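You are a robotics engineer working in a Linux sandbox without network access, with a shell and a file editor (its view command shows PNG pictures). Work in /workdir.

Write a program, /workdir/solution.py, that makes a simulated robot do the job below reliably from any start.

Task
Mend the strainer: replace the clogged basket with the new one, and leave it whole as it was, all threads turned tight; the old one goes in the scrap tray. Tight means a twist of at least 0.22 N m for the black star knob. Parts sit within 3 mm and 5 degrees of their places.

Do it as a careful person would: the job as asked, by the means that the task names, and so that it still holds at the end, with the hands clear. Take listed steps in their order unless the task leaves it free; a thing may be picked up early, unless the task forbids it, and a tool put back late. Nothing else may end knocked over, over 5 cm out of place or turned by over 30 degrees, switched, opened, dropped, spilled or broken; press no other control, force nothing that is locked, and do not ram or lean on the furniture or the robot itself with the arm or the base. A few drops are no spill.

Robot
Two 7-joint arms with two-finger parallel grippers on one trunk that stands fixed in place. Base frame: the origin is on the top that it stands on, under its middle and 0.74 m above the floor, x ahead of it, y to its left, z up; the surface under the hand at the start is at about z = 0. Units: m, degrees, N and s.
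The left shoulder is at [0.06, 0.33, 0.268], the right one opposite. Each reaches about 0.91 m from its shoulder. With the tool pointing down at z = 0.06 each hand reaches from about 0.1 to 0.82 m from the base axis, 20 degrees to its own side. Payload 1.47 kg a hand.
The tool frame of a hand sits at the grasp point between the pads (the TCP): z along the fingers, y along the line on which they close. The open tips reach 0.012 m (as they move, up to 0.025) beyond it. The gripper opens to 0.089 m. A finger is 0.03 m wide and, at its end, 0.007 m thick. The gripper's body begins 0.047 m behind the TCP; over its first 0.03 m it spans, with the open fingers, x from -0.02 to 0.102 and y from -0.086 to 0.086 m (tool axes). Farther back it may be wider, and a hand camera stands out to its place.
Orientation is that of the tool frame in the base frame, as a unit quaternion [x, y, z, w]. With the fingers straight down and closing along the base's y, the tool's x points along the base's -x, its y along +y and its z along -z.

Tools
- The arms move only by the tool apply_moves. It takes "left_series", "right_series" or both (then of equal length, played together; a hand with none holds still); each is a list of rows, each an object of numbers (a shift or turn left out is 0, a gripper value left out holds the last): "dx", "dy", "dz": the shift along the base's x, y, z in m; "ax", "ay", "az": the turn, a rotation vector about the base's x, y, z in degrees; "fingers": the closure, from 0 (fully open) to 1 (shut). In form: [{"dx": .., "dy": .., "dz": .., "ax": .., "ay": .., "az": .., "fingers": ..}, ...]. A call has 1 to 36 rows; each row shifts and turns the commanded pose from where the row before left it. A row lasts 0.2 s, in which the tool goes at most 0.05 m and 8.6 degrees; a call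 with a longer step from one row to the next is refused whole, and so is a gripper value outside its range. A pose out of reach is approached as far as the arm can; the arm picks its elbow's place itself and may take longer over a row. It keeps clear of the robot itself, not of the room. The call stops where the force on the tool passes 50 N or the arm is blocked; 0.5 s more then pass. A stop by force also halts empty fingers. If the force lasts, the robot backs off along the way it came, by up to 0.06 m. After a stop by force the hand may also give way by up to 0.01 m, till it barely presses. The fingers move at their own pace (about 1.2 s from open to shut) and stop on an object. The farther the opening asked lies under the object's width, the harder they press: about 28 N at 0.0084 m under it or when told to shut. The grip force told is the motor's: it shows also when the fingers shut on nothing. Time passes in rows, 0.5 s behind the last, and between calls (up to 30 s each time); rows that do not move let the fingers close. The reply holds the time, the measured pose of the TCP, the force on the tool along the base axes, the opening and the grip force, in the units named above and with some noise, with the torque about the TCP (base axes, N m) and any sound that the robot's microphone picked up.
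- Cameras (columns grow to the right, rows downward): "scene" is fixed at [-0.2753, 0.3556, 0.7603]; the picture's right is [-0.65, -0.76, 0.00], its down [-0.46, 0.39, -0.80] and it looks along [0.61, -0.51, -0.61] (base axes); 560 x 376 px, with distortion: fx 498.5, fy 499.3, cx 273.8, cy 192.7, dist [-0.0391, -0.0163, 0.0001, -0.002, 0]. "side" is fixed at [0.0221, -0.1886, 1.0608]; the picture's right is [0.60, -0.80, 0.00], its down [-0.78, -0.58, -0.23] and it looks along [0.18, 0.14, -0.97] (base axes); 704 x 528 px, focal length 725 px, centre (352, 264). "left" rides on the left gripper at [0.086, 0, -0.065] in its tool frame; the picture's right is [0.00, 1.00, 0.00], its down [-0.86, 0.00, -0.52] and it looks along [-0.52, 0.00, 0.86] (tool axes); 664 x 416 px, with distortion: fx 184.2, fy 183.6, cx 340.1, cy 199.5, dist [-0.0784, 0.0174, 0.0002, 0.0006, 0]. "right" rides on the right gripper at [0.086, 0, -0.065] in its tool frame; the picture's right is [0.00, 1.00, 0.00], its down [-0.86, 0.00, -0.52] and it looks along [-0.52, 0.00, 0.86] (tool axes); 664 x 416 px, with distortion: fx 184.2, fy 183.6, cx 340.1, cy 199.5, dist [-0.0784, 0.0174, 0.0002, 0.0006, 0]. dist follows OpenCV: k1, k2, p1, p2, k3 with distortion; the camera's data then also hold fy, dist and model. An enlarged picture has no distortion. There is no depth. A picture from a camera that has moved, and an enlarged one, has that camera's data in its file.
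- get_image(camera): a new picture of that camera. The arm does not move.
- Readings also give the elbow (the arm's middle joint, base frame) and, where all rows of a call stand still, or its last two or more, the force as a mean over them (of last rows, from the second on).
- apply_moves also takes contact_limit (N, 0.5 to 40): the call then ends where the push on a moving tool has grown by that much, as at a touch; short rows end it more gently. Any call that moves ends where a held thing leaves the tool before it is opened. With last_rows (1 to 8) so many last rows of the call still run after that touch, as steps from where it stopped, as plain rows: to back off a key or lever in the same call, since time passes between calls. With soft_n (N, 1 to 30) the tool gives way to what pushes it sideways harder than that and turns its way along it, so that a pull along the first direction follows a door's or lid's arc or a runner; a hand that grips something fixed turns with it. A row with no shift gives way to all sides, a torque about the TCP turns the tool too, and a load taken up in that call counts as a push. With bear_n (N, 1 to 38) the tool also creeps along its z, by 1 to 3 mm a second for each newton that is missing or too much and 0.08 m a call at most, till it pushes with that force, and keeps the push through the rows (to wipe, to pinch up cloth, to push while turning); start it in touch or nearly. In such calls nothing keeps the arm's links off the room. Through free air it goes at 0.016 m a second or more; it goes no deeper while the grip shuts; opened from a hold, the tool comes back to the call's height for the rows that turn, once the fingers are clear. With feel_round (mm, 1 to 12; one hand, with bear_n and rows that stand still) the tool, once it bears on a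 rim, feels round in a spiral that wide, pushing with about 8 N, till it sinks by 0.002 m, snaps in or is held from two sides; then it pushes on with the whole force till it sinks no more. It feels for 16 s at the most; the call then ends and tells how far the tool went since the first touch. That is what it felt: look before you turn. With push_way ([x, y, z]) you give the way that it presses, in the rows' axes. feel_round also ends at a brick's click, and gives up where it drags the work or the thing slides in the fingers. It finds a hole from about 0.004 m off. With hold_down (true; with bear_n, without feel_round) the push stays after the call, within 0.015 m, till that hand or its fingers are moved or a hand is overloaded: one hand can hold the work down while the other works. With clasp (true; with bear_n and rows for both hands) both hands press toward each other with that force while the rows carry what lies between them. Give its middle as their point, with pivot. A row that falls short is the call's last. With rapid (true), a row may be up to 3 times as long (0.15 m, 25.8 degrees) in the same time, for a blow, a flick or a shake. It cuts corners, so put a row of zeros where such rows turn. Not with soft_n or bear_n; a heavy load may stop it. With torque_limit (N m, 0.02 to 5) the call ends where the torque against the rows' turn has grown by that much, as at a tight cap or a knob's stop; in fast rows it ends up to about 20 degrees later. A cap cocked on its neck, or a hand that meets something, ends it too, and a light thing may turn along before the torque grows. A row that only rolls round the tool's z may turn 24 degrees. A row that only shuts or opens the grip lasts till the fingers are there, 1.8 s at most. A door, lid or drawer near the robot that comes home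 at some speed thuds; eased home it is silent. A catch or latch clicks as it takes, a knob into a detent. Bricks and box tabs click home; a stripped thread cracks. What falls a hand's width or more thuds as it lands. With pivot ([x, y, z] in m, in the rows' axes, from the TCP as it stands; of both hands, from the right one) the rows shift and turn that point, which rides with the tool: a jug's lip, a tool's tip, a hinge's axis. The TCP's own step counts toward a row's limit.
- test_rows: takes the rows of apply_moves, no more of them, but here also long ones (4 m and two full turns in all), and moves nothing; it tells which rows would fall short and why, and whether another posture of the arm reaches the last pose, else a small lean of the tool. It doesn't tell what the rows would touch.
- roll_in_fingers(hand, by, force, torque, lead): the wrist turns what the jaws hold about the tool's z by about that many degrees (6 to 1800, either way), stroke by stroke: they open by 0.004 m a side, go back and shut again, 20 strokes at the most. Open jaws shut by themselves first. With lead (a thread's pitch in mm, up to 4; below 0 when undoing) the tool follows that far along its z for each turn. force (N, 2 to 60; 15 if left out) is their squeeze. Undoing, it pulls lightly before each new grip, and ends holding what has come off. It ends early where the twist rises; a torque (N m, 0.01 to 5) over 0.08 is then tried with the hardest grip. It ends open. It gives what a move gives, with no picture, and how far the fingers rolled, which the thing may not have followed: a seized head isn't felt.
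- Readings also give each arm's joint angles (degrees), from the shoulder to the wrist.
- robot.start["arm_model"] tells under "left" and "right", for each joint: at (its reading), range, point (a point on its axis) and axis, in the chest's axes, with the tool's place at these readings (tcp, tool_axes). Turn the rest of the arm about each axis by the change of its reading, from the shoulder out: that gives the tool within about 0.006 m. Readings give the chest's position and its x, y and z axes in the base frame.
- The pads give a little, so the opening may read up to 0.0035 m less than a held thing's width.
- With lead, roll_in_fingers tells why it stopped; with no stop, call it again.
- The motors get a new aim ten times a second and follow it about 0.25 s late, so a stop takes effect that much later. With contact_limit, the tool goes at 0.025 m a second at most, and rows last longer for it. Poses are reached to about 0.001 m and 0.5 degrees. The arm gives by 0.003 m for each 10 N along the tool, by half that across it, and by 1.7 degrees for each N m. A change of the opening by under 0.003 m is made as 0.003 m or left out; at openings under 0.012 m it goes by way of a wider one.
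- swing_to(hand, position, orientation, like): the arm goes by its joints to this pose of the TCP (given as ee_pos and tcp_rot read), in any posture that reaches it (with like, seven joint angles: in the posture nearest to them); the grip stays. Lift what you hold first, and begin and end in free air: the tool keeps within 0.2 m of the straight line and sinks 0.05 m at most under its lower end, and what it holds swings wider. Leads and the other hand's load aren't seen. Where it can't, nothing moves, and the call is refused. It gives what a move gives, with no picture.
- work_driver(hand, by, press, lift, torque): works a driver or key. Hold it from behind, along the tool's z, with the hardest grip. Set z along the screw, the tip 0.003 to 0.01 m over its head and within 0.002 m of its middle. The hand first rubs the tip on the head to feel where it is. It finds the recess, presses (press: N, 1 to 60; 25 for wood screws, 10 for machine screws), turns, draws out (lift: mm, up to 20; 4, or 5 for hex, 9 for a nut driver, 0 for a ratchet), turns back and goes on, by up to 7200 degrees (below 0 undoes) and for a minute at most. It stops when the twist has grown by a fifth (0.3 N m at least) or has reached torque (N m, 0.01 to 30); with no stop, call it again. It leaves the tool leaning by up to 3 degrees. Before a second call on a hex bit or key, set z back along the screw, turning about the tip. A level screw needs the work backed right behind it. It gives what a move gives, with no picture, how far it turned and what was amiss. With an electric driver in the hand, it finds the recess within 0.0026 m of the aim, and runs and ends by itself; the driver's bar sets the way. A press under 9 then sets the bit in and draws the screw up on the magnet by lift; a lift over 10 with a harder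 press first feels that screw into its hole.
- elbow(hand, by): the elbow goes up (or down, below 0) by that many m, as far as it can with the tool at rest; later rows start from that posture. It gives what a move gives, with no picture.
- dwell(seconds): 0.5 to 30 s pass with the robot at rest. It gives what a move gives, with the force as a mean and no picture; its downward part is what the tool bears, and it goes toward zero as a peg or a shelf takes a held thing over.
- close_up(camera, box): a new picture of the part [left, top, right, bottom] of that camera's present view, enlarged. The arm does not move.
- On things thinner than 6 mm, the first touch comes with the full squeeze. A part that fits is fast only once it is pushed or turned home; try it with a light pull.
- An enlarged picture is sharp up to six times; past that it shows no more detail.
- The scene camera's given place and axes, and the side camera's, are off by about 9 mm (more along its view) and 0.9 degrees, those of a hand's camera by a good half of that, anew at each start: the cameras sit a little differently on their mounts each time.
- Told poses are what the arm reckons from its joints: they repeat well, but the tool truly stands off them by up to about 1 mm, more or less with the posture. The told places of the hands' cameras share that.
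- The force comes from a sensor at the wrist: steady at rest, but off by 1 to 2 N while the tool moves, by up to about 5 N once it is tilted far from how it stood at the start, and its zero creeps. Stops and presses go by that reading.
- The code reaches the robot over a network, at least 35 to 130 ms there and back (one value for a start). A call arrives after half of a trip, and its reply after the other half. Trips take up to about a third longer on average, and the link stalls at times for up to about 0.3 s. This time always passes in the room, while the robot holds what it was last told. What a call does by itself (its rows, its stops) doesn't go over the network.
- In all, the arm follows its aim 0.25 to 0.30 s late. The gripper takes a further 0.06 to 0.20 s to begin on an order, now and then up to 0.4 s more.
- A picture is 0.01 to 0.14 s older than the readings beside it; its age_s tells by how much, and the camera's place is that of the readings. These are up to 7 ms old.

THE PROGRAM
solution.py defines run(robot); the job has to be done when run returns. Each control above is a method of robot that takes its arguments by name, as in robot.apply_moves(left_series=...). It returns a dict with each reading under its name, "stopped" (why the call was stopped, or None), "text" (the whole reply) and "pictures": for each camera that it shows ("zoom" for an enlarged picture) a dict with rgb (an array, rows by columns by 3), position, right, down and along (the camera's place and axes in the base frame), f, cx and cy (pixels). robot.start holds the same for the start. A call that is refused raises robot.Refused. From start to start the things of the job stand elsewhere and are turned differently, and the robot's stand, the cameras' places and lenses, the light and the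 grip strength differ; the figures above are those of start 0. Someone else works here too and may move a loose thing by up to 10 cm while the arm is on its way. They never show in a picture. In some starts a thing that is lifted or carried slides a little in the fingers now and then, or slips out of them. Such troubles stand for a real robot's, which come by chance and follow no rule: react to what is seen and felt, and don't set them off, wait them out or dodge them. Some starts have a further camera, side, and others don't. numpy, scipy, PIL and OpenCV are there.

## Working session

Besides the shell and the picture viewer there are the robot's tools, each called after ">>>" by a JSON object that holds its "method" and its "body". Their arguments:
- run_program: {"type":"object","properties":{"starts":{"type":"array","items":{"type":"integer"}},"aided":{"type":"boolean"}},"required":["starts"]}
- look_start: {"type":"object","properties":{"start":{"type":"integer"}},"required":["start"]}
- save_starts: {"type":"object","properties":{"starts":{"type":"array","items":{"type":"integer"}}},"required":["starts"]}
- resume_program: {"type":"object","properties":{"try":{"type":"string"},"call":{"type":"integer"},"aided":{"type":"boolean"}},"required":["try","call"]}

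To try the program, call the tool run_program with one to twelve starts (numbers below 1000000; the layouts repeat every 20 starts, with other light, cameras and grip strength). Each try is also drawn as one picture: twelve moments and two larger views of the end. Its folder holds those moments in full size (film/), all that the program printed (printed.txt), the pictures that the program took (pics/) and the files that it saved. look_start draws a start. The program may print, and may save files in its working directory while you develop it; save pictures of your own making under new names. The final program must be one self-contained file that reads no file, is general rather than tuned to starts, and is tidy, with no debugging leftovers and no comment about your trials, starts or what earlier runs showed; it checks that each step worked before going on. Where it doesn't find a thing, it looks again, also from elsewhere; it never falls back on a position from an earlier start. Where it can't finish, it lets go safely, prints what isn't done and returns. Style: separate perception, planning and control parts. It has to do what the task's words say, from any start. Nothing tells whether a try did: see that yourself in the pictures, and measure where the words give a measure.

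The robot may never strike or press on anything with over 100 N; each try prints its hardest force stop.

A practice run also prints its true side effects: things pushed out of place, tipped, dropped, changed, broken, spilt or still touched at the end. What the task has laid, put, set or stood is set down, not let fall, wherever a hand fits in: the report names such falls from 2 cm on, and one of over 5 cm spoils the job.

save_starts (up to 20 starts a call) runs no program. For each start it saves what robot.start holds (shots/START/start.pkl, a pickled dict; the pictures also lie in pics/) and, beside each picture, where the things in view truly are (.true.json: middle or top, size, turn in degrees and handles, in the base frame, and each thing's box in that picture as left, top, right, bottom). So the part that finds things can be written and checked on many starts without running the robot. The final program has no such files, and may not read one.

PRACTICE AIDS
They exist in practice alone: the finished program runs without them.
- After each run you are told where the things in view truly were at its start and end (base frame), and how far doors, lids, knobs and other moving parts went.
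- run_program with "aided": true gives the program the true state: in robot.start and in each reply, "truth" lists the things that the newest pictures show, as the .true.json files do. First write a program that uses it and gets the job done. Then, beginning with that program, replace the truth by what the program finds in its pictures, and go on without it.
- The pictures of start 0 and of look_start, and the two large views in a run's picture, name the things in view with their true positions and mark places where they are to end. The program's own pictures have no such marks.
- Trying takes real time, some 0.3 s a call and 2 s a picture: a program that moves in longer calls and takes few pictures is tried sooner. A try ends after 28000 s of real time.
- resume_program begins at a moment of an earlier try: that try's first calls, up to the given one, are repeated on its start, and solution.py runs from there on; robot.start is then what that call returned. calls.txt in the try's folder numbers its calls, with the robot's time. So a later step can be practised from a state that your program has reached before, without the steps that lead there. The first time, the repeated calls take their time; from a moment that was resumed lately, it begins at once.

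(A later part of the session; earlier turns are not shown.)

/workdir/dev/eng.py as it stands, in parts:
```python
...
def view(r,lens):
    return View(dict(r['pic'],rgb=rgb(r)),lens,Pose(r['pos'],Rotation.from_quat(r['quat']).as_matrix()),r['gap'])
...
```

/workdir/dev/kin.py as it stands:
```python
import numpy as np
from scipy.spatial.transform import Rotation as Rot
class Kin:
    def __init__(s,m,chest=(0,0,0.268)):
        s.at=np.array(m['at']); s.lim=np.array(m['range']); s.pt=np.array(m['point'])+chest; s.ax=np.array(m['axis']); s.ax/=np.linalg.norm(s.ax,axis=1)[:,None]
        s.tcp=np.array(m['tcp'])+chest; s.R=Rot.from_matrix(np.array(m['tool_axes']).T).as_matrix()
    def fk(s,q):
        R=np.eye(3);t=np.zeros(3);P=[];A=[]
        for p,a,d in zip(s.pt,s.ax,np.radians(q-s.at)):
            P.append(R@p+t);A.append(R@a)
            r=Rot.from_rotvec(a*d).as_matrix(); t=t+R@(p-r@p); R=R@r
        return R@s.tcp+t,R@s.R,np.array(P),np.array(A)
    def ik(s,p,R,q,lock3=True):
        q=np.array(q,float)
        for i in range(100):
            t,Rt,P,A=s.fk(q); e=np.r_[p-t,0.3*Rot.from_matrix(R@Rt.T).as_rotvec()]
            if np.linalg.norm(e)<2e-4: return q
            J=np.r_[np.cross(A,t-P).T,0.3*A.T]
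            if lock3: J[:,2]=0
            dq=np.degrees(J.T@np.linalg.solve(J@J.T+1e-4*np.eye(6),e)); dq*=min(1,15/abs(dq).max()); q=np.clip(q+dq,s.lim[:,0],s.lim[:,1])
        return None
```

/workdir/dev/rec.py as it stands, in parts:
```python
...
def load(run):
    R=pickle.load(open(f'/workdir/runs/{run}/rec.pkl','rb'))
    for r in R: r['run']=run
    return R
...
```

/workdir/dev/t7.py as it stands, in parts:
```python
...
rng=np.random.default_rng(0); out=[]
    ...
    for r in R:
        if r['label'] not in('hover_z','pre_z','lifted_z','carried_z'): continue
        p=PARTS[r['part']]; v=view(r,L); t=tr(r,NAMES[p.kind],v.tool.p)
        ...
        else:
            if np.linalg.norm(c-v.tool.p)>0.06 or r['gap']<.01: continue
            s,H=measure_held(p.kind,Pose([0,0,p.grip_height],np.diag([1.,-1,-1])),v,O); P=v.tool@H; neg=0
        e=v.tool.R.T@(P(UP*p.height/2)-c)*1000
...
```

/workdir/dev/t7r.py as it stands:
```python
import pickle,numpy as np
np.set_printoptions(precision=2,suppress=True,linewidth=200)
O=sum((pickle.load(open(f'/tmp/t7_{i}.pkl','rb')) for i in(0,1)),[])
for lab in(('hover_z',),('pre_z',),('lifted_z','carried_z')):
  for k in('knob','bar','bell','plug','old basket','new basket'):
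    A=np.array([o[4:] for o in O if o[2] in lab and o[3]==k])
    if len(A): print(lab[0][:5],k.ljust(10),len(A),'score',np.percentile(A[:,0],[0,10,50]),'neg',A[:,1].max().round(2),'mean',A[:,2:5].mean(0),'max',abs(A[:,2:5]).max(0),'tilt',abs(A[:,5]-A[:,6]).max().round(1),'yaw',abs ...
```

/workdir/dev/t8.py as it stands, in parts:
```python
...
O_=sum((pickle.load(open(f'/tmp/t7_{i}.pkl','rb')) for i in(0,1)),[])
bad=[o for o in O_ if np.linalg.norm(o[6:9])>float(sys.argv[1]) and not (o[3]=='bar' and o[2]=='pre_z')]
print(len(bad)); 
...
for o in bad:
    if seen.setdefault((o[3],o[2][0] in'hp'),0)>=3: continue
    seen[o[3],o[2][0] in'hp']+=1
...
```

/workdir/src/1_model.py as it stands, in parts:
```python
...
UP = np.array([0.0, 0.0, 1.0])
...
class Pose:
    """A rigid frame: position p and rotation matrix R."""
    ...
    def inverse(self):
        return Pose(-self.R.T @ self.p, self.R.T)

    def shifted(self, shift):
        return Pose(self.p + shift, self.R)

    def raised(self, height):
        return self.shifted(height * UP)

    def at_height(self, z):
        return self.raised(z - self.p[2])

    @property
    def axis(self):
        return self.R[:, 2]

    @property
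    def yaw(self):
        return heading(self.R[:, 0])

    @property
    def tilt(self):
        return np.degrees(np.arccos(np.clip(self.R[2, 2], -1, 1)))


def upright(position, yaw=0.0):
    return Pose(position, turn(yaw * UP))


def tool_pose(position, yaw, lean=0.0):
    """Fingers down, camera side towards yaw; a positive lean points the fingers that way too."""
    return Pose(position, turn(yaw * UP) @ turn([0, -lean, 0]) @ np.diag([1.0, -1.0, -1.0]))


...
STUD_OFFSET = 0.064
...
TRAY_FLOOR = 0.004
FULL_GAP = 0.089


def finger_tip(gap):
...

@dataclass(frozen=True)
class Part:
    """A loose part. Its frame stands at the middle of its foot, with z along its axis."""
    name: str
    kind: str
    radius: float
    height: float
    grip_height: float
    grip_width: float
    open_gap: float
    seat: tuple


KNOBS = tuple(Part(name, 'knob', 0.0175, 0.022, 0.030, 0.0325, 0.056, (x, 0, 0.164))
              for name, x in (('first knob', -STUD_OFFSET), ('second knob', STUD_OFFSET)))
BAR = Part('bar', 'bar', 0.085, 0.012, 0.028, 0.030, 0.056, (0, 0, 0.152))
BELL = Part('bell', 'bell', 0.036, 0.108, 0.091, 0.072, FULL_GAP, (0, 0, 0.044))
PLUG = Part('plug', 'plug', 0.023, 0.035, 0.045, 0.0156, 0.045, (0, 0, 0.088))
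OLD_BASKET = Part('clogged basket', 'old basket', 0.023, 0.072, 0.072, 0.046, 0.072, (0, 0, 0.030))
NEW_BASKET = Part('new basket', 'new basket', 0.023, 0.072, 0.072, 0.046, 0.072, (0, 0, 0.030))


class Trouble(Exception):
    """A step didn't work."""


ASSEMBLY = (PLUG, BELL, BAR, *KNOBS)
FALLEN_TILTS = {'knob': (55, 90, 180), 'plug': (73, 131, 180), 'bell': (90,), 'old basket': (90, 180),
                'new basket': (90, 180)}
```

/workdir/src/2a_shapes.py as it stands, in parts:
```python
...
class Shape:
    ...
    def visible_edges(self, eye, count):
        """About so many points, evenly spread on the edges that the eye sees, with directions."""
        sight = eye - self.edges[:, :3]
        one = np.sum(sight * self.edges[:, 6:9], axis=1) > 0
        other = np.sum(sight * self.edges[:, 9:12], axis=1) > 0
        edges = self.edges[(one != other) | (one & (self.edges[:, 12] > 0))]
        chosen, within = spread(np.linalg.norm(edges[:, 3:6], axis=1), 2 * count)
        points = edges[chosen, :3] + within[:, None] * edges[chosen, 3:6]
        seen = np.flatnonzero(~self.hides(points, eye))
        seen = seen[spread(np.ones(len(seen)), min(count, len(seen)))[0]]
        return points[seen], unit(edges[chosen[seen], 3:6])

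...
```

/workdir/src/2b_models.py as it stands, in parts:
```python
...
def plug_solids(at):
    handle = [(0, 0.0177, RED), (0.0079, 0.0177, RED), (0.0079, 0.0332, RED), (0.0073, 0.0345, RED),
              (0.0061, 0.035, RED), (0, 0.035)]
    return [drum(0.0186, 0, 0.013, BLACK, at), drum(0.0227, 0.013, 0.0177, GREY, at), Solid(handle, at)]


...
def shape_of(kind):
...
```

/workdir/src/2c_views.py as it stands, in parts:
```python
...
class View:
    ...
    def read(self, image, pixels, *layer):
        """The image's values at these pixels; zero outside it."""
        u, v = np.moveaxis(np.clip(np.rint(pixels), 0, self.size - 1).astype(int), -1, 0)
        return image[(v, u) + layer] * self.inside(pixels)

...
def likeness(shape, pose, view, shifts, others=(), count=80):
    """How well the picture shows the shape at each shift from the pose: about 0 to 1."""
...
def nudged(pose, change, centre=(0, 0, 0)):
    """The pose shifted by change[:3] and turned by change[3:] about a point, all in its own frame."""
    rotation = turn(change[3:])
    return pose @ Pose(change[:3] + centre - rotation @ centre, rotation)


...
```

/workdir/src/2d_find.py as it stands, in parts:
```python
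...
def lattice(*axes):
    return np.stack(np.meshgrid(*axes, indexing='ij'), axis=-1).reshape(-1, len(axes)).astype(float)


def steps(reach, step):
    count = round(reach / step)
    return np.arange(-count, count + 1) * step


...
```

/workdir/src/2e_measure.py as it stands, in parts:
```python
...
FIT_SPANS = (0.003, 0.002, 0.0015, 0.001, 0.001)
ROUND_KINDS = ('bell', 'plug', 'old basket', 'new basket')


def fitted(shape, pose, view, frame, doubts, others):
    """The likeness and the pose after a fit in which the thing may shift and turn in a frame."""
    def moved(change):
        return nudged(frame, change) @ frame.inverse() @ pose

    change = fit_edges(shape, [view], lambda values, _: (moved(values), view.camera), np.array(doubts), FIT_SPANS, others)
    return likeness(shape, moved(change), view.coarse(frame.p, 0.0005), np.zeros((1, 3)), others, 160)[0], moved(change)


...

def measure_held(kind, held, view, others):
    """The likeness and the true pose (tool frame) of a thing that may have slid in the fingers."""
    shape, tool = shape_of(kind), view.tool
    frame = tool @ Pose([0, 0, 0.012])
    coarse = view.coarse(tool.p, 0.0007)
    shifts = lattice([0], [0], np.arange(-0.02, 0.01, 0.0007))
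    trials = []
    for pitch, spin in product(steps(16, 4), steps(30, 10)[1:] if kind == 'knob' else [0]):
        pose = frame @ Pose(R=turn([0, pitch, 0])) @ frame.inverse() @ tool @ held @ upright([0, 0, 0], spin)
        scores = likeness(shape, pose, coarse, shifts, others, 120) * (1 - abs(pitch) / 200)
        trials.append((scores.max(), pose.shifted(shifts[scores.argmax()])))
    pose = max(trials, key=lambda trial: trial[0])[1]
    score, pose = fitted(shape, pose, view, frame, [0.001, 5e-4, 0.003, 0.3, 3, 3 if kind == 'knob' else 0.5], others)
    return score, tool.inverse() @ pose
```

```bash
cd /workdir; sed -i 's/spread(np.linalg.norm(edges\[:, 3:6\], axis=1), 2 \* count)/spread(np.linalg.norm(edges[:, 3:6], axis=1) ** 0.5, 2 * count)/' src/2a_shapes.py
cd dev; export OMP_NUM_THREADS=1;(timeout 560 python3 -u t7.py 0 & timeout 560 python3 -u t7.py 1; wait); python3 t7r.py; sed -i "s/ and not (o\[3\]=='bar' and o\[2\]=='pre_z')//; s/>=3: continue/>=5: continue/" t8.py; timeout 300 python3 t8.py 2.0
```

```text
hover knob       40 score [0.58 0.62 0.66] neg 0.14 mean [-0.01  0.04 -0.04] max [1.03 1.12 0.06] tilt 0.0 yaw 1.1 t 0.3
hover bar        20 score [0.82 0.83 0.85] neg 0.16 mean [0.12 0.08 0.03] max [0.79 1.1  0.17] tilt 0.0 yaw 0.9 t 0.5
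hover bell       25 score [0.5  0.57 0.68] neg 0.25 mean [ 0.   -0.02 -0.01] max [0.72 0.67 0.11] tilt 0.0 yaw 0.0 t 0.4
hover plug       23 score [0.68 0.74 0.77] neg 0.2 mean [ 0.35 -0.19  0.03] max [0.82 1.25 0.09] tilt 0.0 yaw 0.0 t 0.2
hover old basket 12 score [0.66 0.71 0.77] neg 0.01 mean [-0.02 -0.06 -0.01] max [0.49 0.42 0.06] tilt 0.0 yaw 0.0 t 0.3
hover new basket 12 score [0.65 0.68 0.74] neg 0.19 mean [ 0.07 -0.31 -0.03] max [0.79 1.03 0.09] tilt 0.0 yaw 0.0 t 0.3
pre_z knob       40 score [0.53 0.59 0.65] neg 0.1 mean [-0.    0.09 -0.04] max [0.86 1.35 0.09] tilt 0.0 yaw 1.0 t 0.3
pre_z bar        20 score [0.37 0.59 0.84] neg 0.19 mean [ 0.63 -0.16  0.06] max [8.44 2.37 0.24] tilt 0.0 yaw 1.9 t 0.5
pre_z bell       24 score [0.55 0.58 0.66] neg 0.24 mean [-0.07 -0.05 -0.01] max [0.69 0.5  0.25] tilt 0.0 yaw 0.0 t 0.4
pre_z plug       23 score [0.47 0.49 0.59] neg 0.1 mean [ 0.26 -0.13  0.09] max [0.98 1.29 0.13] tilt 0.0 yaw 0.0 t 0.2
pre_z old basket 12 score [0.71 0.72 0.76] neg 0.01 mean [-0.1  -0.02  0.01] max [0.41 0.44 0.22] tilt 0.0 yaw 0.0 t 0.2
pre_z new basket 11 score [0.64 0.67 0.7 ] neg 0.15 mean [-0.04 -0.32  0.02] max [0.85 1.28 0.22] tilt 0.0 yaw 0.0 t 0.3
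lifte knob       78 score [0.36 0.54 0.6 ] neg 0.0 mean [0.03 0.07 0.06] max [1.51 1.18 1.3 ] tilt 1.0 yaw 2.5 t 0.2
lifte bar        42 score [0.7  0.72 0.79] neg 0.0 mean [0.03 0.08 0.07] max [0.91 1.52 5.47] tilt 4.7 yaw 0.8 t 0.2
lifte bell       42 score [0.51 0.52 0.6 ] neg 0.0 mean [-0.15 -0.04  0.13] max [2.73 0.83 1.4 ] tilt 2.4 yaw 0.0 t 0.1
lifte plug       44 score [0.26 0.36 0.43] neg 0.0 mean [-0.39 -0.    0.74] max [ 6.35  0.95 14.31] tilt 19.4 yaw 0.0 t 0.1
lifte old basket 24 score [0.13 0.49 0.74] neg 0.0 mean [ 0.93 -0.14  1.01] max [21.83  1.3  12.95] tilt 74.1 yaw 0.0 t 0.1
lifte new basket 21 score [0.51 0.6  0.67] neg 0.0 mean [-0.08 -0.08  0.33] max [3.85 1.2  1.95] tilt 4.8 yaw 0.0 t 0.1
18
('100', 97, 'pre_z', 'bar') [ 0.6  0.1  2.6 -0.8 -0.2  0.   0.   0.3]
('102', 223, 'pre_z', 'bar') [ 0.5  0.1 -0.  -2.4  0.   0.   0.  -1.7]
('105', 97, 'pre_z', 'bar') [ 0.4  0.1  8.4 -1.  -0.   0.   0.   1.9]
('105', 141, 'carried_z', 'plug') [ 0.4  0.   0.4  1.  -1.8  2.6  1.   0. ]
('108', 100, 'lifted_z', 'bar') [ 0.7  0.  -0.2 -1.1 -4.2  3.   0.   0. ]
('108', 103, 'carried_z', 'bar') [ 0.8  0.   0.2  0.  -2.1  2.3  0.  -0.3]
('108', 121, 'carried_z', 'bell') [ 0.5  0.  -2.7 -0.3  1.4  2.4  0.   0. ]
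('108', 177, 'carried_z', 'new basket') [ 0.7  0.   3.8 -0.6 -0.6  3.8  0.   0. ]
('108', 229, 'lifted_z', 'bar') [ 0.7  0.   0.1 -1.1 -5.2  4.7  0.  -0.7]
('108', 232, 'carried_z', 'bar') [ 0.7  0.  -0.4 -1.5 -5.5  3.8  0.  -0.7]
('101', 179, 'carried_z', 'new basket') [ 0.7  0.   3.6 -0.1 -0.4  4.8  0.   0. ]
('103', 136, 'carried_z', 'plug') [ 0.3  0.  -6.3  0.2 14.3 19.4  0.   0. ]
('107', 137, 'lifted_z', 'plug') [ 0.4  0.  -1.4  0.6  1.5  1.6  0.   0. ]
('110', 157, 'carried_z', 'old basket') [ 0.2  0.   7.7 -0.4  3.9 16.6 35.   0. ]
('110', 176, 'carried_z', 'new basket') [ 0.6  0.   2.9 -0.4 -0.5  4.1  1.   0. ]
('114', 137, 'lifted_z', 'plug') [ 0.3  0.  -2.5  0.5  5.7  4.9  0.   0. ]
('114', 174, 'lifted_z', 'new basket') [ 0.5  0.  -3.   1.2  1.9  1.1  0.   0. ]
('118', 156, 'carried_z', 'old basket') [ 0.1  0.  21.8 -0.3 13.  15.9 90.   0. ]
```

View /workdir/v/t.png

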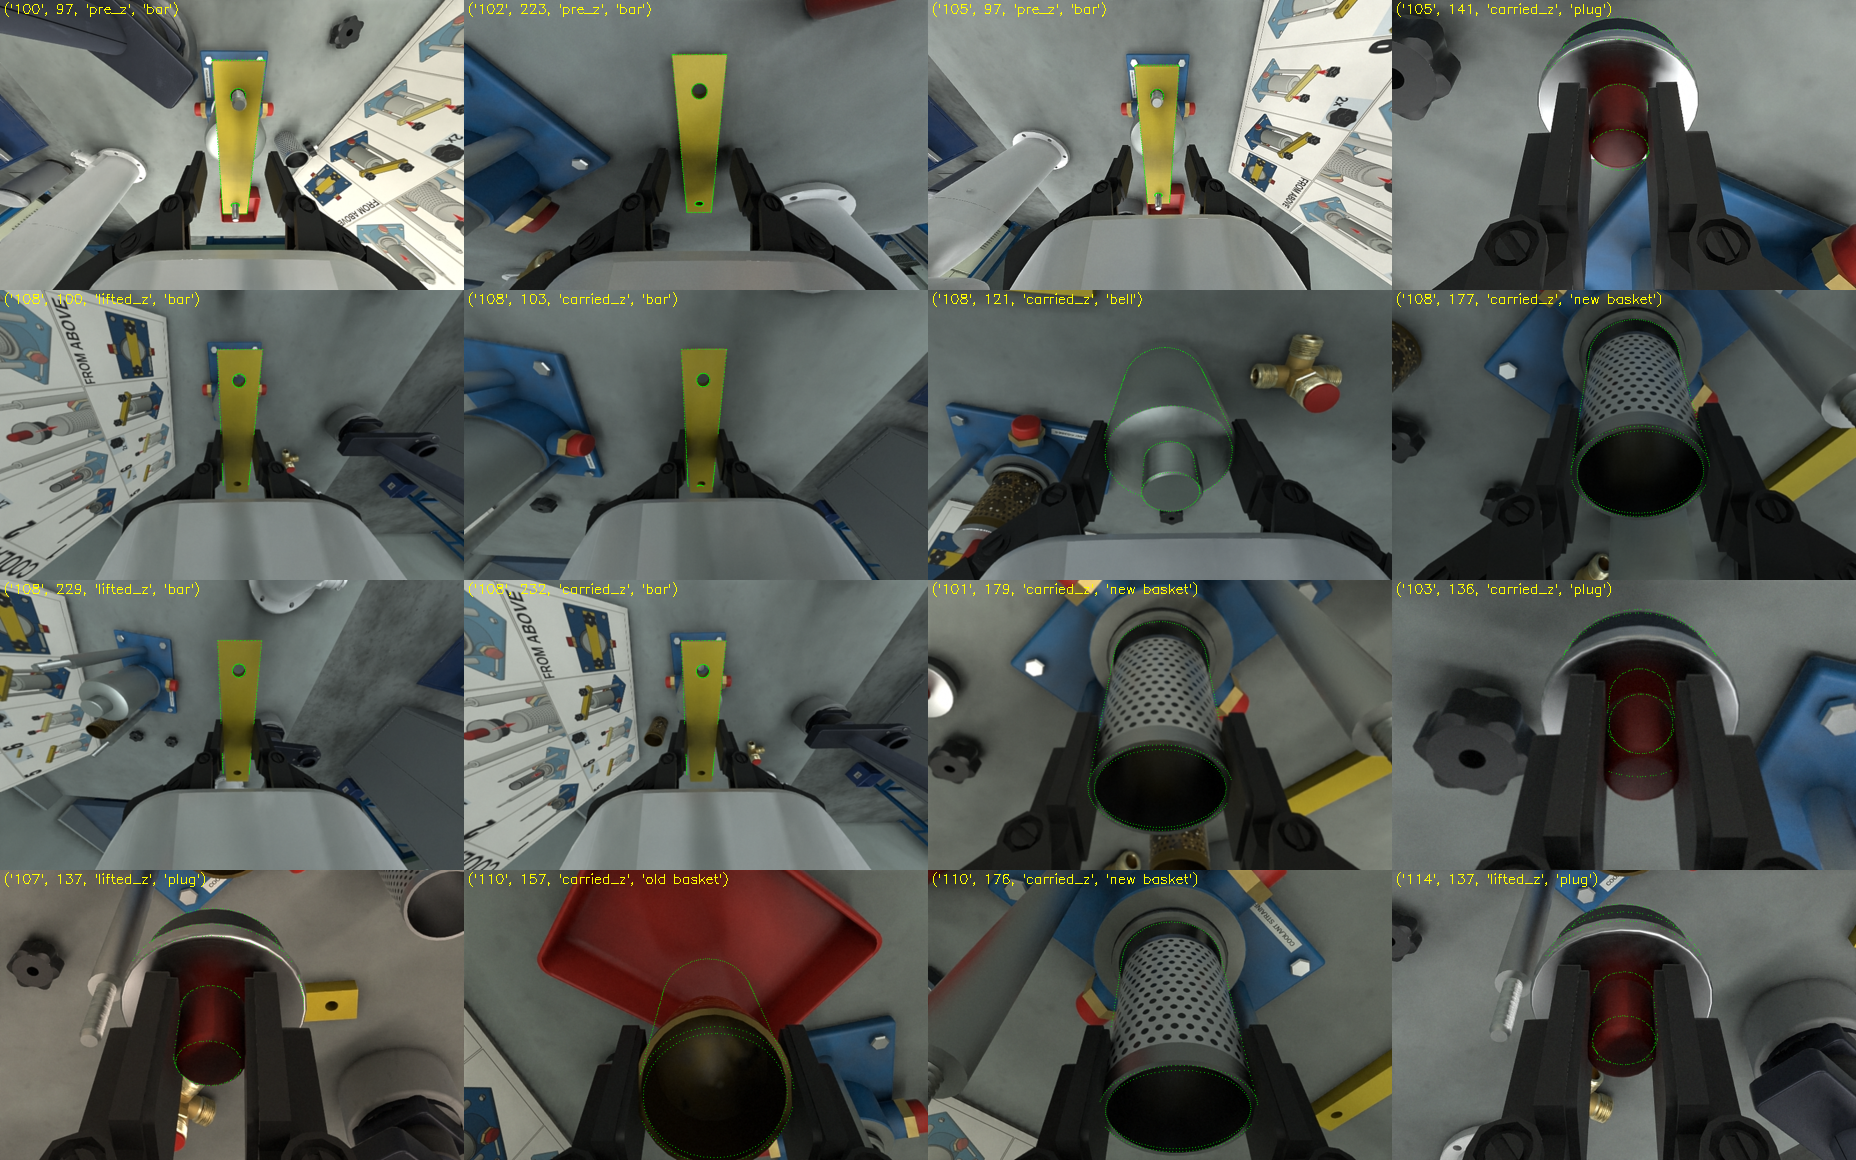

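```bash
cd /workdir; python3 - <<'E'
import json,glob,cv2
seen=set()
for f in sorted(glob.glob('runs/*/pics/*zoom*.json')):
    d=json.load(open(f)); im=cv2.imread(f[:-5]+'.png')
    if im is None: continue
    k=im.shape[:2]
    if k in seen: continue
    seen.add(k); print(f[5:],k,{a:d[a] for a in d if a in('f','box','cx','cy')})
    if len(seen)>7: break
E
grep -h close_up runs/00*/calls.txt | head -8; grep -h close_up runs/012_start101/calls.txt | head -4
```

```text
002_start10/pics/001_zoom.json (528, 704) {'f': 1394.0, 'cx': 264.9, 'cy': 670.6}
002_start10/pics/006_zoom.json (375, 560) {'f': 1156.5, 'cx': 213.6, 'cy': 31.5}
003_start16/pics/004_zoom.json (415, 664) {'f': 1373.0, 'cx': 336.7, 'cy': 351.3}
1 0.1 s close_up
2 0.2 s close_up
3 0.3 s close_up
4 0.5 s close_up
5 0.6 s close_up
6 0.7 s close_up
7 0.8 s close_up
4 5.0 s close_up
6 7.4 s close_up
10 12.7 s close_up
14 17.9 s close_up
18 27.1 s close_up
```

```bash
cd /workdir; python3 - <<'E'
s=open('src/2e_measure.py').read()
s=s[:s.index('def measure_held')]+'''def measure_held(kind, held, view, others):
    """The likeness and the true pose (tool frame) of a thing that may have slid in the fingers.

    Of the poses that fit about equally well, the one that has slid and tipped the least is taken.
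    """
    shape, tool = shape_of(kind), view.tool
    frame = tool @ Pose([0, 0, PAD_MIDDLE])
    coarse = view.coarse(tool.p, 0.0007)
    slides = lattice([0], [0], np.arange(-0.02, 0.008, 0.0007))
    fits = []
    for pitches, shifts, spare, weight in (([0], np.zeros((1, 3)), 1, 1.0), ([0], slides, 1, 0.95),
                                           (steps(18, 3), slides, 6, 0.85)):
        trials = []
        for pitch, spin in product(pitches, steps(30, 10)[1:] if kind == 'knob' else [0]):
            pose = nudged(frame, np.array([0, 0, 0, 0, pitch, 0])) @ frame.inverse() @ tool @ held @ upright(0 * UP, spin)
            scores = likeness(shape, pose, coarse, shifts, others, 160) * (1 - abs(pitch) / 150)
            trials.append((scores.max(), pose.shifted(shifts[scores.argmax()])))
        doubts = [0.001, 5e-4, 0.002, 0.3, 0.4 * spare, 3 if kind == 'knob' else 0.5]
        score, pose = fitted(shape, max(trials, key=lambda trial: trial[0])[1], view, frame, doubts, others)
        fits.append((weight * score, score, tool.inverse() @ pose))
    return max(fits, key=lambda fit: fit[0])[1:]
'''
s=s.replace("others, 160)[0], moved(change)","others, 300)[0], moved(change)")
open('src/2e_measure.py','w').write(s)
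s=open('src/1_model.py').read()
s=s.replace("FULL_GAP = 0.089\n","FULL_GAP = 0.089\nPAD_MIDDLE = 0.012\n")
open('src/1_model.py','w').write(s)
s=open('src/2b_models.py').read()
s=s.replace("handle = [(0, 0.0177, RED), (0.0079, 0.0177, RED),","handle = [(0, 0.015, RED), (0.0079, 0.015, RED),")
open('src/2b_models.py','w').write(s)
s=open('dev/t7.py').read()
s=s.replace("if r['label'] not in('hover_z','pre_z','lifted_z','carried_z')","if r['label'] not in('lifted_z','carried_z')")
s=s.replace("Pose([0,0,p.grip_height],np.diag([1.,-1,-1])),v,O)","nudged(Pose([0,0,.012]),np.array([0,0,-float(sys.argv[2]),0,float(sys.argv[3])*rng.choice([-1,1]),0]))@Pose([0,0,p.grip_height-.012],np.diag([1.,-1,-1])),v,O)")
s=s.replace("or r['gap']<.01","or r['gap']<.01 or t['tilt']>20")
open('dev/t7.py','w').write(s)
E
cd dev; export OMP_NUM_THREADS=1; for a in "0 0" "0.005 0" "0.004 7"; do (timeout 560 python3 -u t7.py 0 $a & timeout 560 python3 -u t7.py 1 $a; wait); echo $a; python3 t7r.py; done
```

```text
0 0
lifte knob       78 score [0.34 0.55 0.6 ] neg 0.0 mean [ 0.13  0.06 -0.02] max [1.33 1.19 1.21] tilt 0.9 yaw 3.3 t 0.4
lifte bar        42 score [0.68 0.73 0.79] neg 0.0 mean [0.06 0.15 0.51] max [0.98 1.25 2.24] tilt 0.8 yaw 0.8 t 0.4
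lifte bell       42 score [0.49 0.55 0.6 ] neg 0.0 mean [-0.06 -0.04  0.12] max [0.92 0.83 0.7 ] tilt 0.6 yaw 0.0 t 0.3
lifte plug       44 score [0.33 0.37 0.43] neg 0.0 mean [-0.23 -0.    0.33] max [1.45 1.02 1.54] tilt 0.7 yaw 0.0 t 0.2
lifte old basket 22 score [0.45 0.59 0.74] neg 0.0 mean [-0.19 -0.12  0.29] max [1.08 1.31 1.3 ] tilt 1.4 yaw 0.0 t 0.2
lifte new basket 21 score [0.56 0.62 0.66] neg 0.0 mean [-0.35 -0.05  0.37] max [2.72 1.41 2.13] tilt 0.6 yaw 0.0 t 0.2
0.005 0
lifte knob       78 score [0.34 0.55 0.6 ] neg 0.0 mean [0.05 0.07 0.05] max [1.46 1.18 1.42] tilt 0.9 yaw 2.5 t 0.4
lifte bar        42 score [0.7  0.73 0.78] neg 0.0 mean [0.1  0.12 0.07] max [0.91 1.16 1.41] tilt 1.8 yaw 0.8 t 0.4
lifte bell       42 score [0.5  0.55 0.6 ] neg 0.0 mean [-0.04 -0.04  0.09] max [0.92 0.83 1.08] tilt 0.6 yaw 0.0 t 0.3
lifte plug       44 score [0.33 0.38 0.44] neg 0.0 mean [-0.17 -0.    0.26] max [1.81 1.06 2.84] tilt 5.6 yaw 0.0 t 0.2
lifte old basket 22 score [0.45 0.59 0.74] neg 0.0 mean [-0.15 -0.12  0.26] max [1.15 1.3  1.31] tilt 1.4 yaw 0.0 t 0.2
lifte new basket 21 score [0.57 0.62 0.66] neg 0.0 mean [-0.31 -0.05  0.34] max [2.58 1.38 2.07] tilt 0.7 yaw 0.0 t 0.2
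0.004 7
lifte knob       78 score [0.33 0.55 0.6 ] neg 0.0 mean [0.04 0.07 0.07] max [1.58 1.21 1.55] tilt 6.8 yaw 2.5 t 0.5
lifte bar        42 score [0.67 0.72 0.78] neg 0.0 mean [-0.01  0.08 -0.36] max [0.9  1.64 6.67] tilt 7.0 yaw 0.8 t 0.4
lifte bell       42 score [0.5  0.55 0.6 ] neg 0.0 mean [-0.08 -0.02  0.1 ] max [1.93 0.83 0.82] tilt 1.2 yaw 0.0 t 0.3
lifte plug       44 score [0.31 0.36 0.42] neg 0.0 mean [0.21 0.01 0.28] max [5.16 1.13 2.38] tilt 17.2 yaw 0.0 t 0.2
lifte old basket 22 score [0.38 0.53 0.74] neg 0.0 mean [-0.09 -0.11  0.18] max [2.15 1.17 1.5 ] tilt 4.8 yaw 0.0 t 0.2
lifte new basket 21 score [0.52 0.56 0.64] neg 0.0 mean [ 0.82 -0.1   0.2 ] max [4.44 0.99 2.91] tilt 6.8 yaw 0.0 t 0.2
```

```bash
cd /workdir; python3 - <<'E'
import sys,pickle,numpy as np; sys.path.insert(0,'dev')
from kin import *
np.set_printoptions(precision=3,suppress=True,linewidth=200)
S=pickle.load(open('shots/0/start.pkl','rb'))
print([k for k in S])
for h in('left','right'):
    m=S['arm_model'][h]; print(m.keys() if isinstance(m,dict) else m); K=Kin(m); print(K.lim.T)
    for q in([0,-10,0,35,0,0,0],[0,-10,0,150,0,0,0],[0,-20,0,130,0,0,0],[0,-15,0,140,0,-20,0],[0,-30,0,110,0,30,0],[0,-30,0,100,0,90,0]):
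        t,R,P,A=K.fk(np.array(q,float)); print(q,t,'z',R[:,2],'x',R[:,0],'elbow',P[3],'wrist',P[5],'sh',P[1])
E
grep -h "swing" runs/012_start10[12]/log.txt | head; grep -h " put " runs/012_start10[12]/log.txt | head -12; grep -h "touch\|tight" runs/012_start101/log.txt | head -24 | cut -c1-170
```

```text
['stopped', 'text', 'clock', 'left_ee_pos', 'left_tcp_rot', 'left_wrist_force', 'left_torque', 'left_finger_gap', 'left_gripper_force', 'left_joint angles', 'left_elbow', 'right_ee_pos', 'right_tcp_rot', 'right_wrist_force', 'right_torque', 'right_finger_gap', 'right_gripper_force', 'right_joint angles', 'right_elbow', 'chest position', 'chest axes', 'pictures', 'arm_model']
dict_keys(['at', 'range', 'point', 'axis', 'slides', 'tcp', 'tool_axes'])
[[-175. -116. -175.   -3. -175.  -95. -175.]
 [ 175.  118.  175.  181.  175.  178.  175.]]
[0, -10, 0, 35, 0, 0, 0] [0.171 0.33  1.165] z [0.423 0.    0.906] x [-0.906 -0.     0.423] elbow [0.061 0.33  0.566] wrist [0.135 0.33  0.909] sh [0.06  0.33  0.268]
[0, -10, 0, 150, 0, 0, 0] [0.557 0.33  0.213] z [ 0.643  0.    -0.766] x [ 0.766 -0.     0.643] elbow [0.061 0.33  0.566] wrist [0.34  0.33  0.353] sh [0.06  0.33  0.268]
[0, -20, 0, 130, 0, 0, 0] [0.615 0.33  0.504] z [ 0.94   0.    -0.342] x [ 0.342 -0.     0.94 ] elbow [0.009 0.33  0.561] wrist [0.357 0.33  0.517] sh [0.06  0.33  0.268]
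[0, -15, 0, 140, 0, -20, 0] [0.618 0.33  0.441] z [ 0.966  0.    -0.259] x [ 0.259 -0.     0.966] elbow [0.035 0.33  0.565] wrist [0.36  0.33  0.432] sh [0.06  0.33  0.268]
[0, -30, 0, 110, 0, 30, 0] [0.541 0.33  0.671] z [ 0.94  -0.    -0.342] x [ 0.342 -0.     0.94 ] elbow [-0.041  0.33   0.548] wrist [0.283 0.33  0.684] sh [0.06  0.33  0.268]
[0, -30, 0, 100, 0, 90, 0] [0.41  0.33  0.532] z [ 0.342 -0.    -0.94 ] x [ 0.94  -0.     0.342] elbow [-0.041  0.33   0.548] wrist [0.254 0.33  0.738] sh [0.06  0.33  0.268]
dict_keys(['at', 'range', 'point', 'axis', 'slides', 'tcp', 'tool_axes'])
[[-175. -116. -175.   -3. -175.  -95. -175.]
 [ 175.  118.  175.  181.  175.  178.  175.]]
[0, -10, 0, 35, 0, 0, 0] [ 0.171 -0.33   1.165] z [ 0.423 -0.     0.906] x [-0.906  0.     0.423] elbow [ 0.061 -0.33   0.566] wrist [ 0.135 -0.33   0.909] sh [ 0.06  -0.33   0.268]
[0, -10, 0, 150, 0, 0, 0] [ 0.557 -0.33   0.213] z [ 0.643  0.    -0.766] x [ 0.766 -0.     0.643] elbow [ 0.061 -0.33   0.566] wrist [ 0.34  -0.33   0.353] sh [ 0.06  -0.33   0.268]
[0, -20, 0, 130, 0, 0, 0] [ 0.615 -0.33   0.504] z [ 0.94  -0.    -0.342] x [ 0.342 -0.     0.94 ] elbow [ 0.009 -0.33   0.561] wrist [ 0.357 -0.33   0.517] sh [ 0.06  -0.33   0.268]
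[0, -15, 0, 140, 0, -20, 0] [ 0.618 -0.33   0.441] z [ 0.966 -0.    -0.259] x [ 0.259 -0.     0.966] elbow [ 0.035 -0.33   0.565] wrist [ 0.36  -0.33   0.432] sh [ 0.06  -0.33   0.268]
[0, -30, 0, 110, 0, 30, 0] [ 0.541 -0.33   0.671] z [ 0.94  -0.    -0.342] x [ 0.342 -0.     0.94 ] elbow [-0.041 -0.33   0.548] wrist [ 0.283 -0.33   0.684] sh [ 0.06  -0.33   0.268]
[0, -30, 0, 100, 0, 90, 0] [ 0.41  -0.33   0.532] z [ 0.342  0.    -0.94 ] x [ 0.94  -0.     0.342] elbow [-0.041 -0.33   0.548] wrist [ 0.254 -0.33   0.738] sh [ 0.06  -0.33   0.268]
swing right [82.9, -29.3, -4.9, 72.3, 33.4, -43.1, 76.7] [0.2202, -0.3307, 1.0683]
swing left [63.6, 10.7, 0.8, 87.1, -0.1, 82.3, -113.2] [0.29, -0.149, 0.3298]
swing right [83.0, -29.4, -4.8, 72.3, 33.6, -43.2, 76.1] [0.22, -0.3301, 1.0678]
swing left [55.8, 6.0, 1.0, 92.9, -0.3, 81.2, -113.1] [0.3396, -0.0948, 0.3298]
48 put first knob dz 0.0013 F [0.1, 0.3, 0.5]
85 put second knob dz 0.001 F [-0.2, 0.4, 0.9]
104 put bar dz -0.0001 F [0.0, 0.3, -1.0]
123 put bell dz 0.1513 F [0.1, 0.2, -3.0]
141 put plug dz -0.0007 F [-0.2, 0.1, 0.4]
159 put clogged basket dz -0.0001 F [-0.4, 0.4, 0.3]
180 put new basket dz -0.0003 F [0.5, 0.4, 0.3]
198 put plug dz -0.0003 F [-0.1, 0.4, 0.6]
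49 put first knob dz 0.0006 F [-0.3, 0.1, 0.3]
86 put second knob dz 0.001 F [-0.3, 0.5, 0.3]
104 put bar dz -0.0003 F [-0.7, 0.4, -0.3]
122 put bell dz 0.0005 F [-0.8, -0.1, -2.8]
```

```bash
cd /workdir; python3 - <<'E'
s=open('src/1_model.py').read()
s=s.replace('''    @property
    def tilt(self):
''','''    @property
    def lean(self):
        return np.degrees(np.arctan2(self.R[2, 0], -self.R[2, 2]))

    @property
    def tilt(self):
''')
s=s[:s.index('@dataclass(frozen=True)\nclass Part')]+'''@dataclass(frozen=True)
class Part:
    """A loose part. Its frame stands at the middle of its foot, with z along its axis.

    It is gripped at the height grip when it stands, and at the height waist when it has fallen.
    """
    name: str
    kind: str
    height: float
    radius: float
    grip: float
    grip_width: float
    waist: float
    seat: tuple


KNOBS = (Part('first knob', 'knob', 0.022, 0.018, 0.0155, 0.0325, 0.015, (-STUD_OFFSET, 0, 0.164)),
         Part('second knob', 'knob', 0.022, 0.018, 0.0155, 0.0325, 0.015, (STUD_OFFSET, 0, 0.164)))
BAR = Part('clamp bar', 'bar', 0.012, 0.085, 0.015, 0.030, 0.006, (0, 0, 0.152))
BELL = Part('bell cover', 'bell', 0.108, 0.036, 0.063, 0.072, 0.055, (0, 0, 0.044))
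PLUG = Part('magnet plug', 'plug', 0.035, 0.023, 0.032, 0.0156, 0.0153, (0, 0, 0.088))
OLD_BASKET = Part('clogged basket', 'old basket', 0.072, 0.023, 0.052, 0.046, 0.045, (0, 0, 0.030))
NEW_BASKET = Part('new basket', 'new basket', 0.072, 0.023, 0.052, 0.046, 0.045, (0, 0, 0.030))

ROUND_KINDS = ('bell', 'plug', 'old basket', 'new basket')
FALLEN_TILTS = {'knob': (55, 90, 180), 'plug': (73, 131, 180), 'bell': (90,), 'old basket': (90, 180),
                'new basket': (90, 180)}


class Trouble(Exception):
    """A step can't be done."""


class Lost(Exception):
    """A part isn't where it was thought to be."""
'''
s=s.replace("PAD_MIDDLE = 0.012\n","PAD_MIDDLE = 0.012\nSHOULDERS = {'left': np.array([0.06, 0.33, 0.268]), 'right': np.array([0.06, -0.33, 0.268])}\n")
open('src/1_model.py','w').write(s)
s=open('src/2e_measure.py').read()
s=s.replace("ROUND_KINDS = ('bell', 'plug', 'old basket', 'new basket')\n","")
open('src/2e_measure.py','w').write(s)
E
grep -h "" runs/012_start102/log.txt | sed -n '/touch/,$p' | head -34 | cut -c1-190; grep -h "out of reach\|left the tool" runs/012_*/log.txt | cut -c1-330 | head -5
```

```text
249 touch [ 0.3097 -0.1645  0.2018] [-0.1, 0.0, -0.7]
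251 stroke 0 [ 0.3107 -0.1642  0.2007] [0.9, -2.8, 1.3] [-0.03, -0.06, 0.05] 0.034
253 stroke 1 [ 0.3102 -0.1641  0.1993] [-0.4, 0.2, -0.7] [-0.06, -0.08, 0.02] 0.0345
255 stroke 2 [ 0.3098 -0.164   0.1979] [-0.9, 0.3, -0.5] [-0.04, -0.1, 0.03] 0.0352
257 stroke 3 [ 0.3103 -0.164   0.1969] [-0.6, 0.4, -0.6] [-0.09, -0.08, 0.0] 0.0336
259 stroke 4 [ 0.3101 -0.164   0.1959] [-0.8, 0.5, -0.8] [-0.05, -0.1, 0.01] 0.0345
261 stroke 5 [ 0.3101 -0.1638  0.1953] [-0.3, 0.9, 1.9] [-0.03, -0.11, 0.04] 0.0352
263 stroke 6 [ 0.3103 -0.164   0.194 ] [1.1, -2.4, -0.7] [-0.01, -0.1, 0.03] 0.0336
265 stroke 7 [ 0.3099 -0.1638  0.1926] [-0.6, 1.1, -0.7] [-0.1, -0.08, -0.01] 0.0345
267 apply_moves t 488.8 STOP stopped in row 10 (left hand): the torque grew by the amount asked; the commanded pose is now the measured one | 
267 stroke 8 [ 0.3097 -0.1638  0.1922] [-0.2, 0.4, -0.4] [-0.08, -0.05, -0.08] 0.0352
268 tight [-0.05, -0.09, 0.09] 0.0352 175.2
269 tight [-0.14, -0.01, 0.14] 0.0352 172.1
270 tight [0.25, -0.11, 0.03] 0.0352 169.2
271 tight [0.18, -0.26, 0.11] 0.0352 166.3
272 tight [0.21, -0.29, 0.19] 0.0352 163.3
273 tight [-0.01, -0.15, 0.4] 0.0352 160.4
274 tight [-0.14, -0.16, 0.47] 0.0352 157.7
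277 close_up t None STOP None | 5.92 times; it has an f, cx and cy of its own
277 tight second knob t 499.4 c [0.31, -0.164, 0.175] yaw 156.0 tilt 0 rel [-0.0003 -0.0002  0.0578] gap 0.0559 F [-0.5, 0.7, -0.7]
280 get_image t None STOP None | taken
280 hover first knob t 507.8 c [0.344, 0.097, 0.011] yaw 76.0 tilt 0 rel [-0.0012  0.0001  0.0712] gap 0.0559 F [-0.4, 0.5, -0.7]
281 close_up t None STOP None | 6.84 times; it has an f, cx and cy of its own
284 close_up t None STOP None | 4.77 times; it has an f, cx and cy of its own
284 pre first knob t 510.8 c [0.344, 0.097, 0.011] yaw 76.0 tilt 0 rel [0.0001 0.0011 0.0181] gap 0.0559 F [-0.7, 0.3, -0.6]
286 close_up t None STOP None | 4.77 times; it has an f, cx and cy of its own
286 shut first knob t 512.3 c [0.344, 0.098, 0.011] yaw 77.0 tilt 0 rel [0.0004 0.0002 0.0182] gap 0.034 F [-0.9, 0.8, -0.2]
288 close_up t None STOP None | 4.83 times; it has an f, cx and cy of its own
288 lifted first knob t 514.6 c [0.344, 0.098, 0.207] yaw 77.0 tilt 0 rel [0.0002 0.0001 0.0187] gap 0.034 F [-0.7, 0.6, -1.0]
291 close_up t None STOP None | 4.83 times; it has an f, cx and cy of its own
291 carried first knob t 518.1 c [0.31, -0.035, 0.199] yaw 125.0 tilt 0 rel [ 0.0005 -0.0003  0.0179] gap 0.034 F [-0.8, 0.8, -0.9]
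292 apply_moves t 520.2 STOP stopped in row 8 (left hand): the force on the tool changed by as much as was asked; the commanded pose now lies on the row's line, as far along as the tool got 
292 touch [ 0.3098 -0.0361  0.2009] [-0.4, 0.7, -0.2]
294 stroke 0 [ 0.3102 -0.0361  0.2001] [-1.1, 1.3, 2.6] [-0.05, -0.05, 0.05] 0.034
82 apply_moves t 226.9 STOP None | right hand out of reach, approached as far as the arm can: row 15 (row 15: the arm would meet the other arm; short by 0.004 m and 1.0 degrees)
83 apply_moves t 227.8 STOP None | right hand out of reach, approached as far as the arm can: row 1 (row 1: the arm would meet the other arm; short by 0.033 m and 0.0 degrees)
86 apply_moves t 229.9 STOP None | right hand out of reach, approached as far as the arm can: row 1 (row 1: the arm would meet the other arm; short by 0.004 m and 0.0 degrees)
87 apply_moves t 230.8 STOP None | right hand out of reach, approached as far as the arm can: row 1 (row 1: the arm would meet the other arm; short by 0.004 m and 0.0 degrees)
89 apply_moves t 233.1 STOP None | right hand out of reach, approached as far as the arm can: row 1 (row 1: the arm would meet the other arm; short by 0.036 m and 0.0 degrees)
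```

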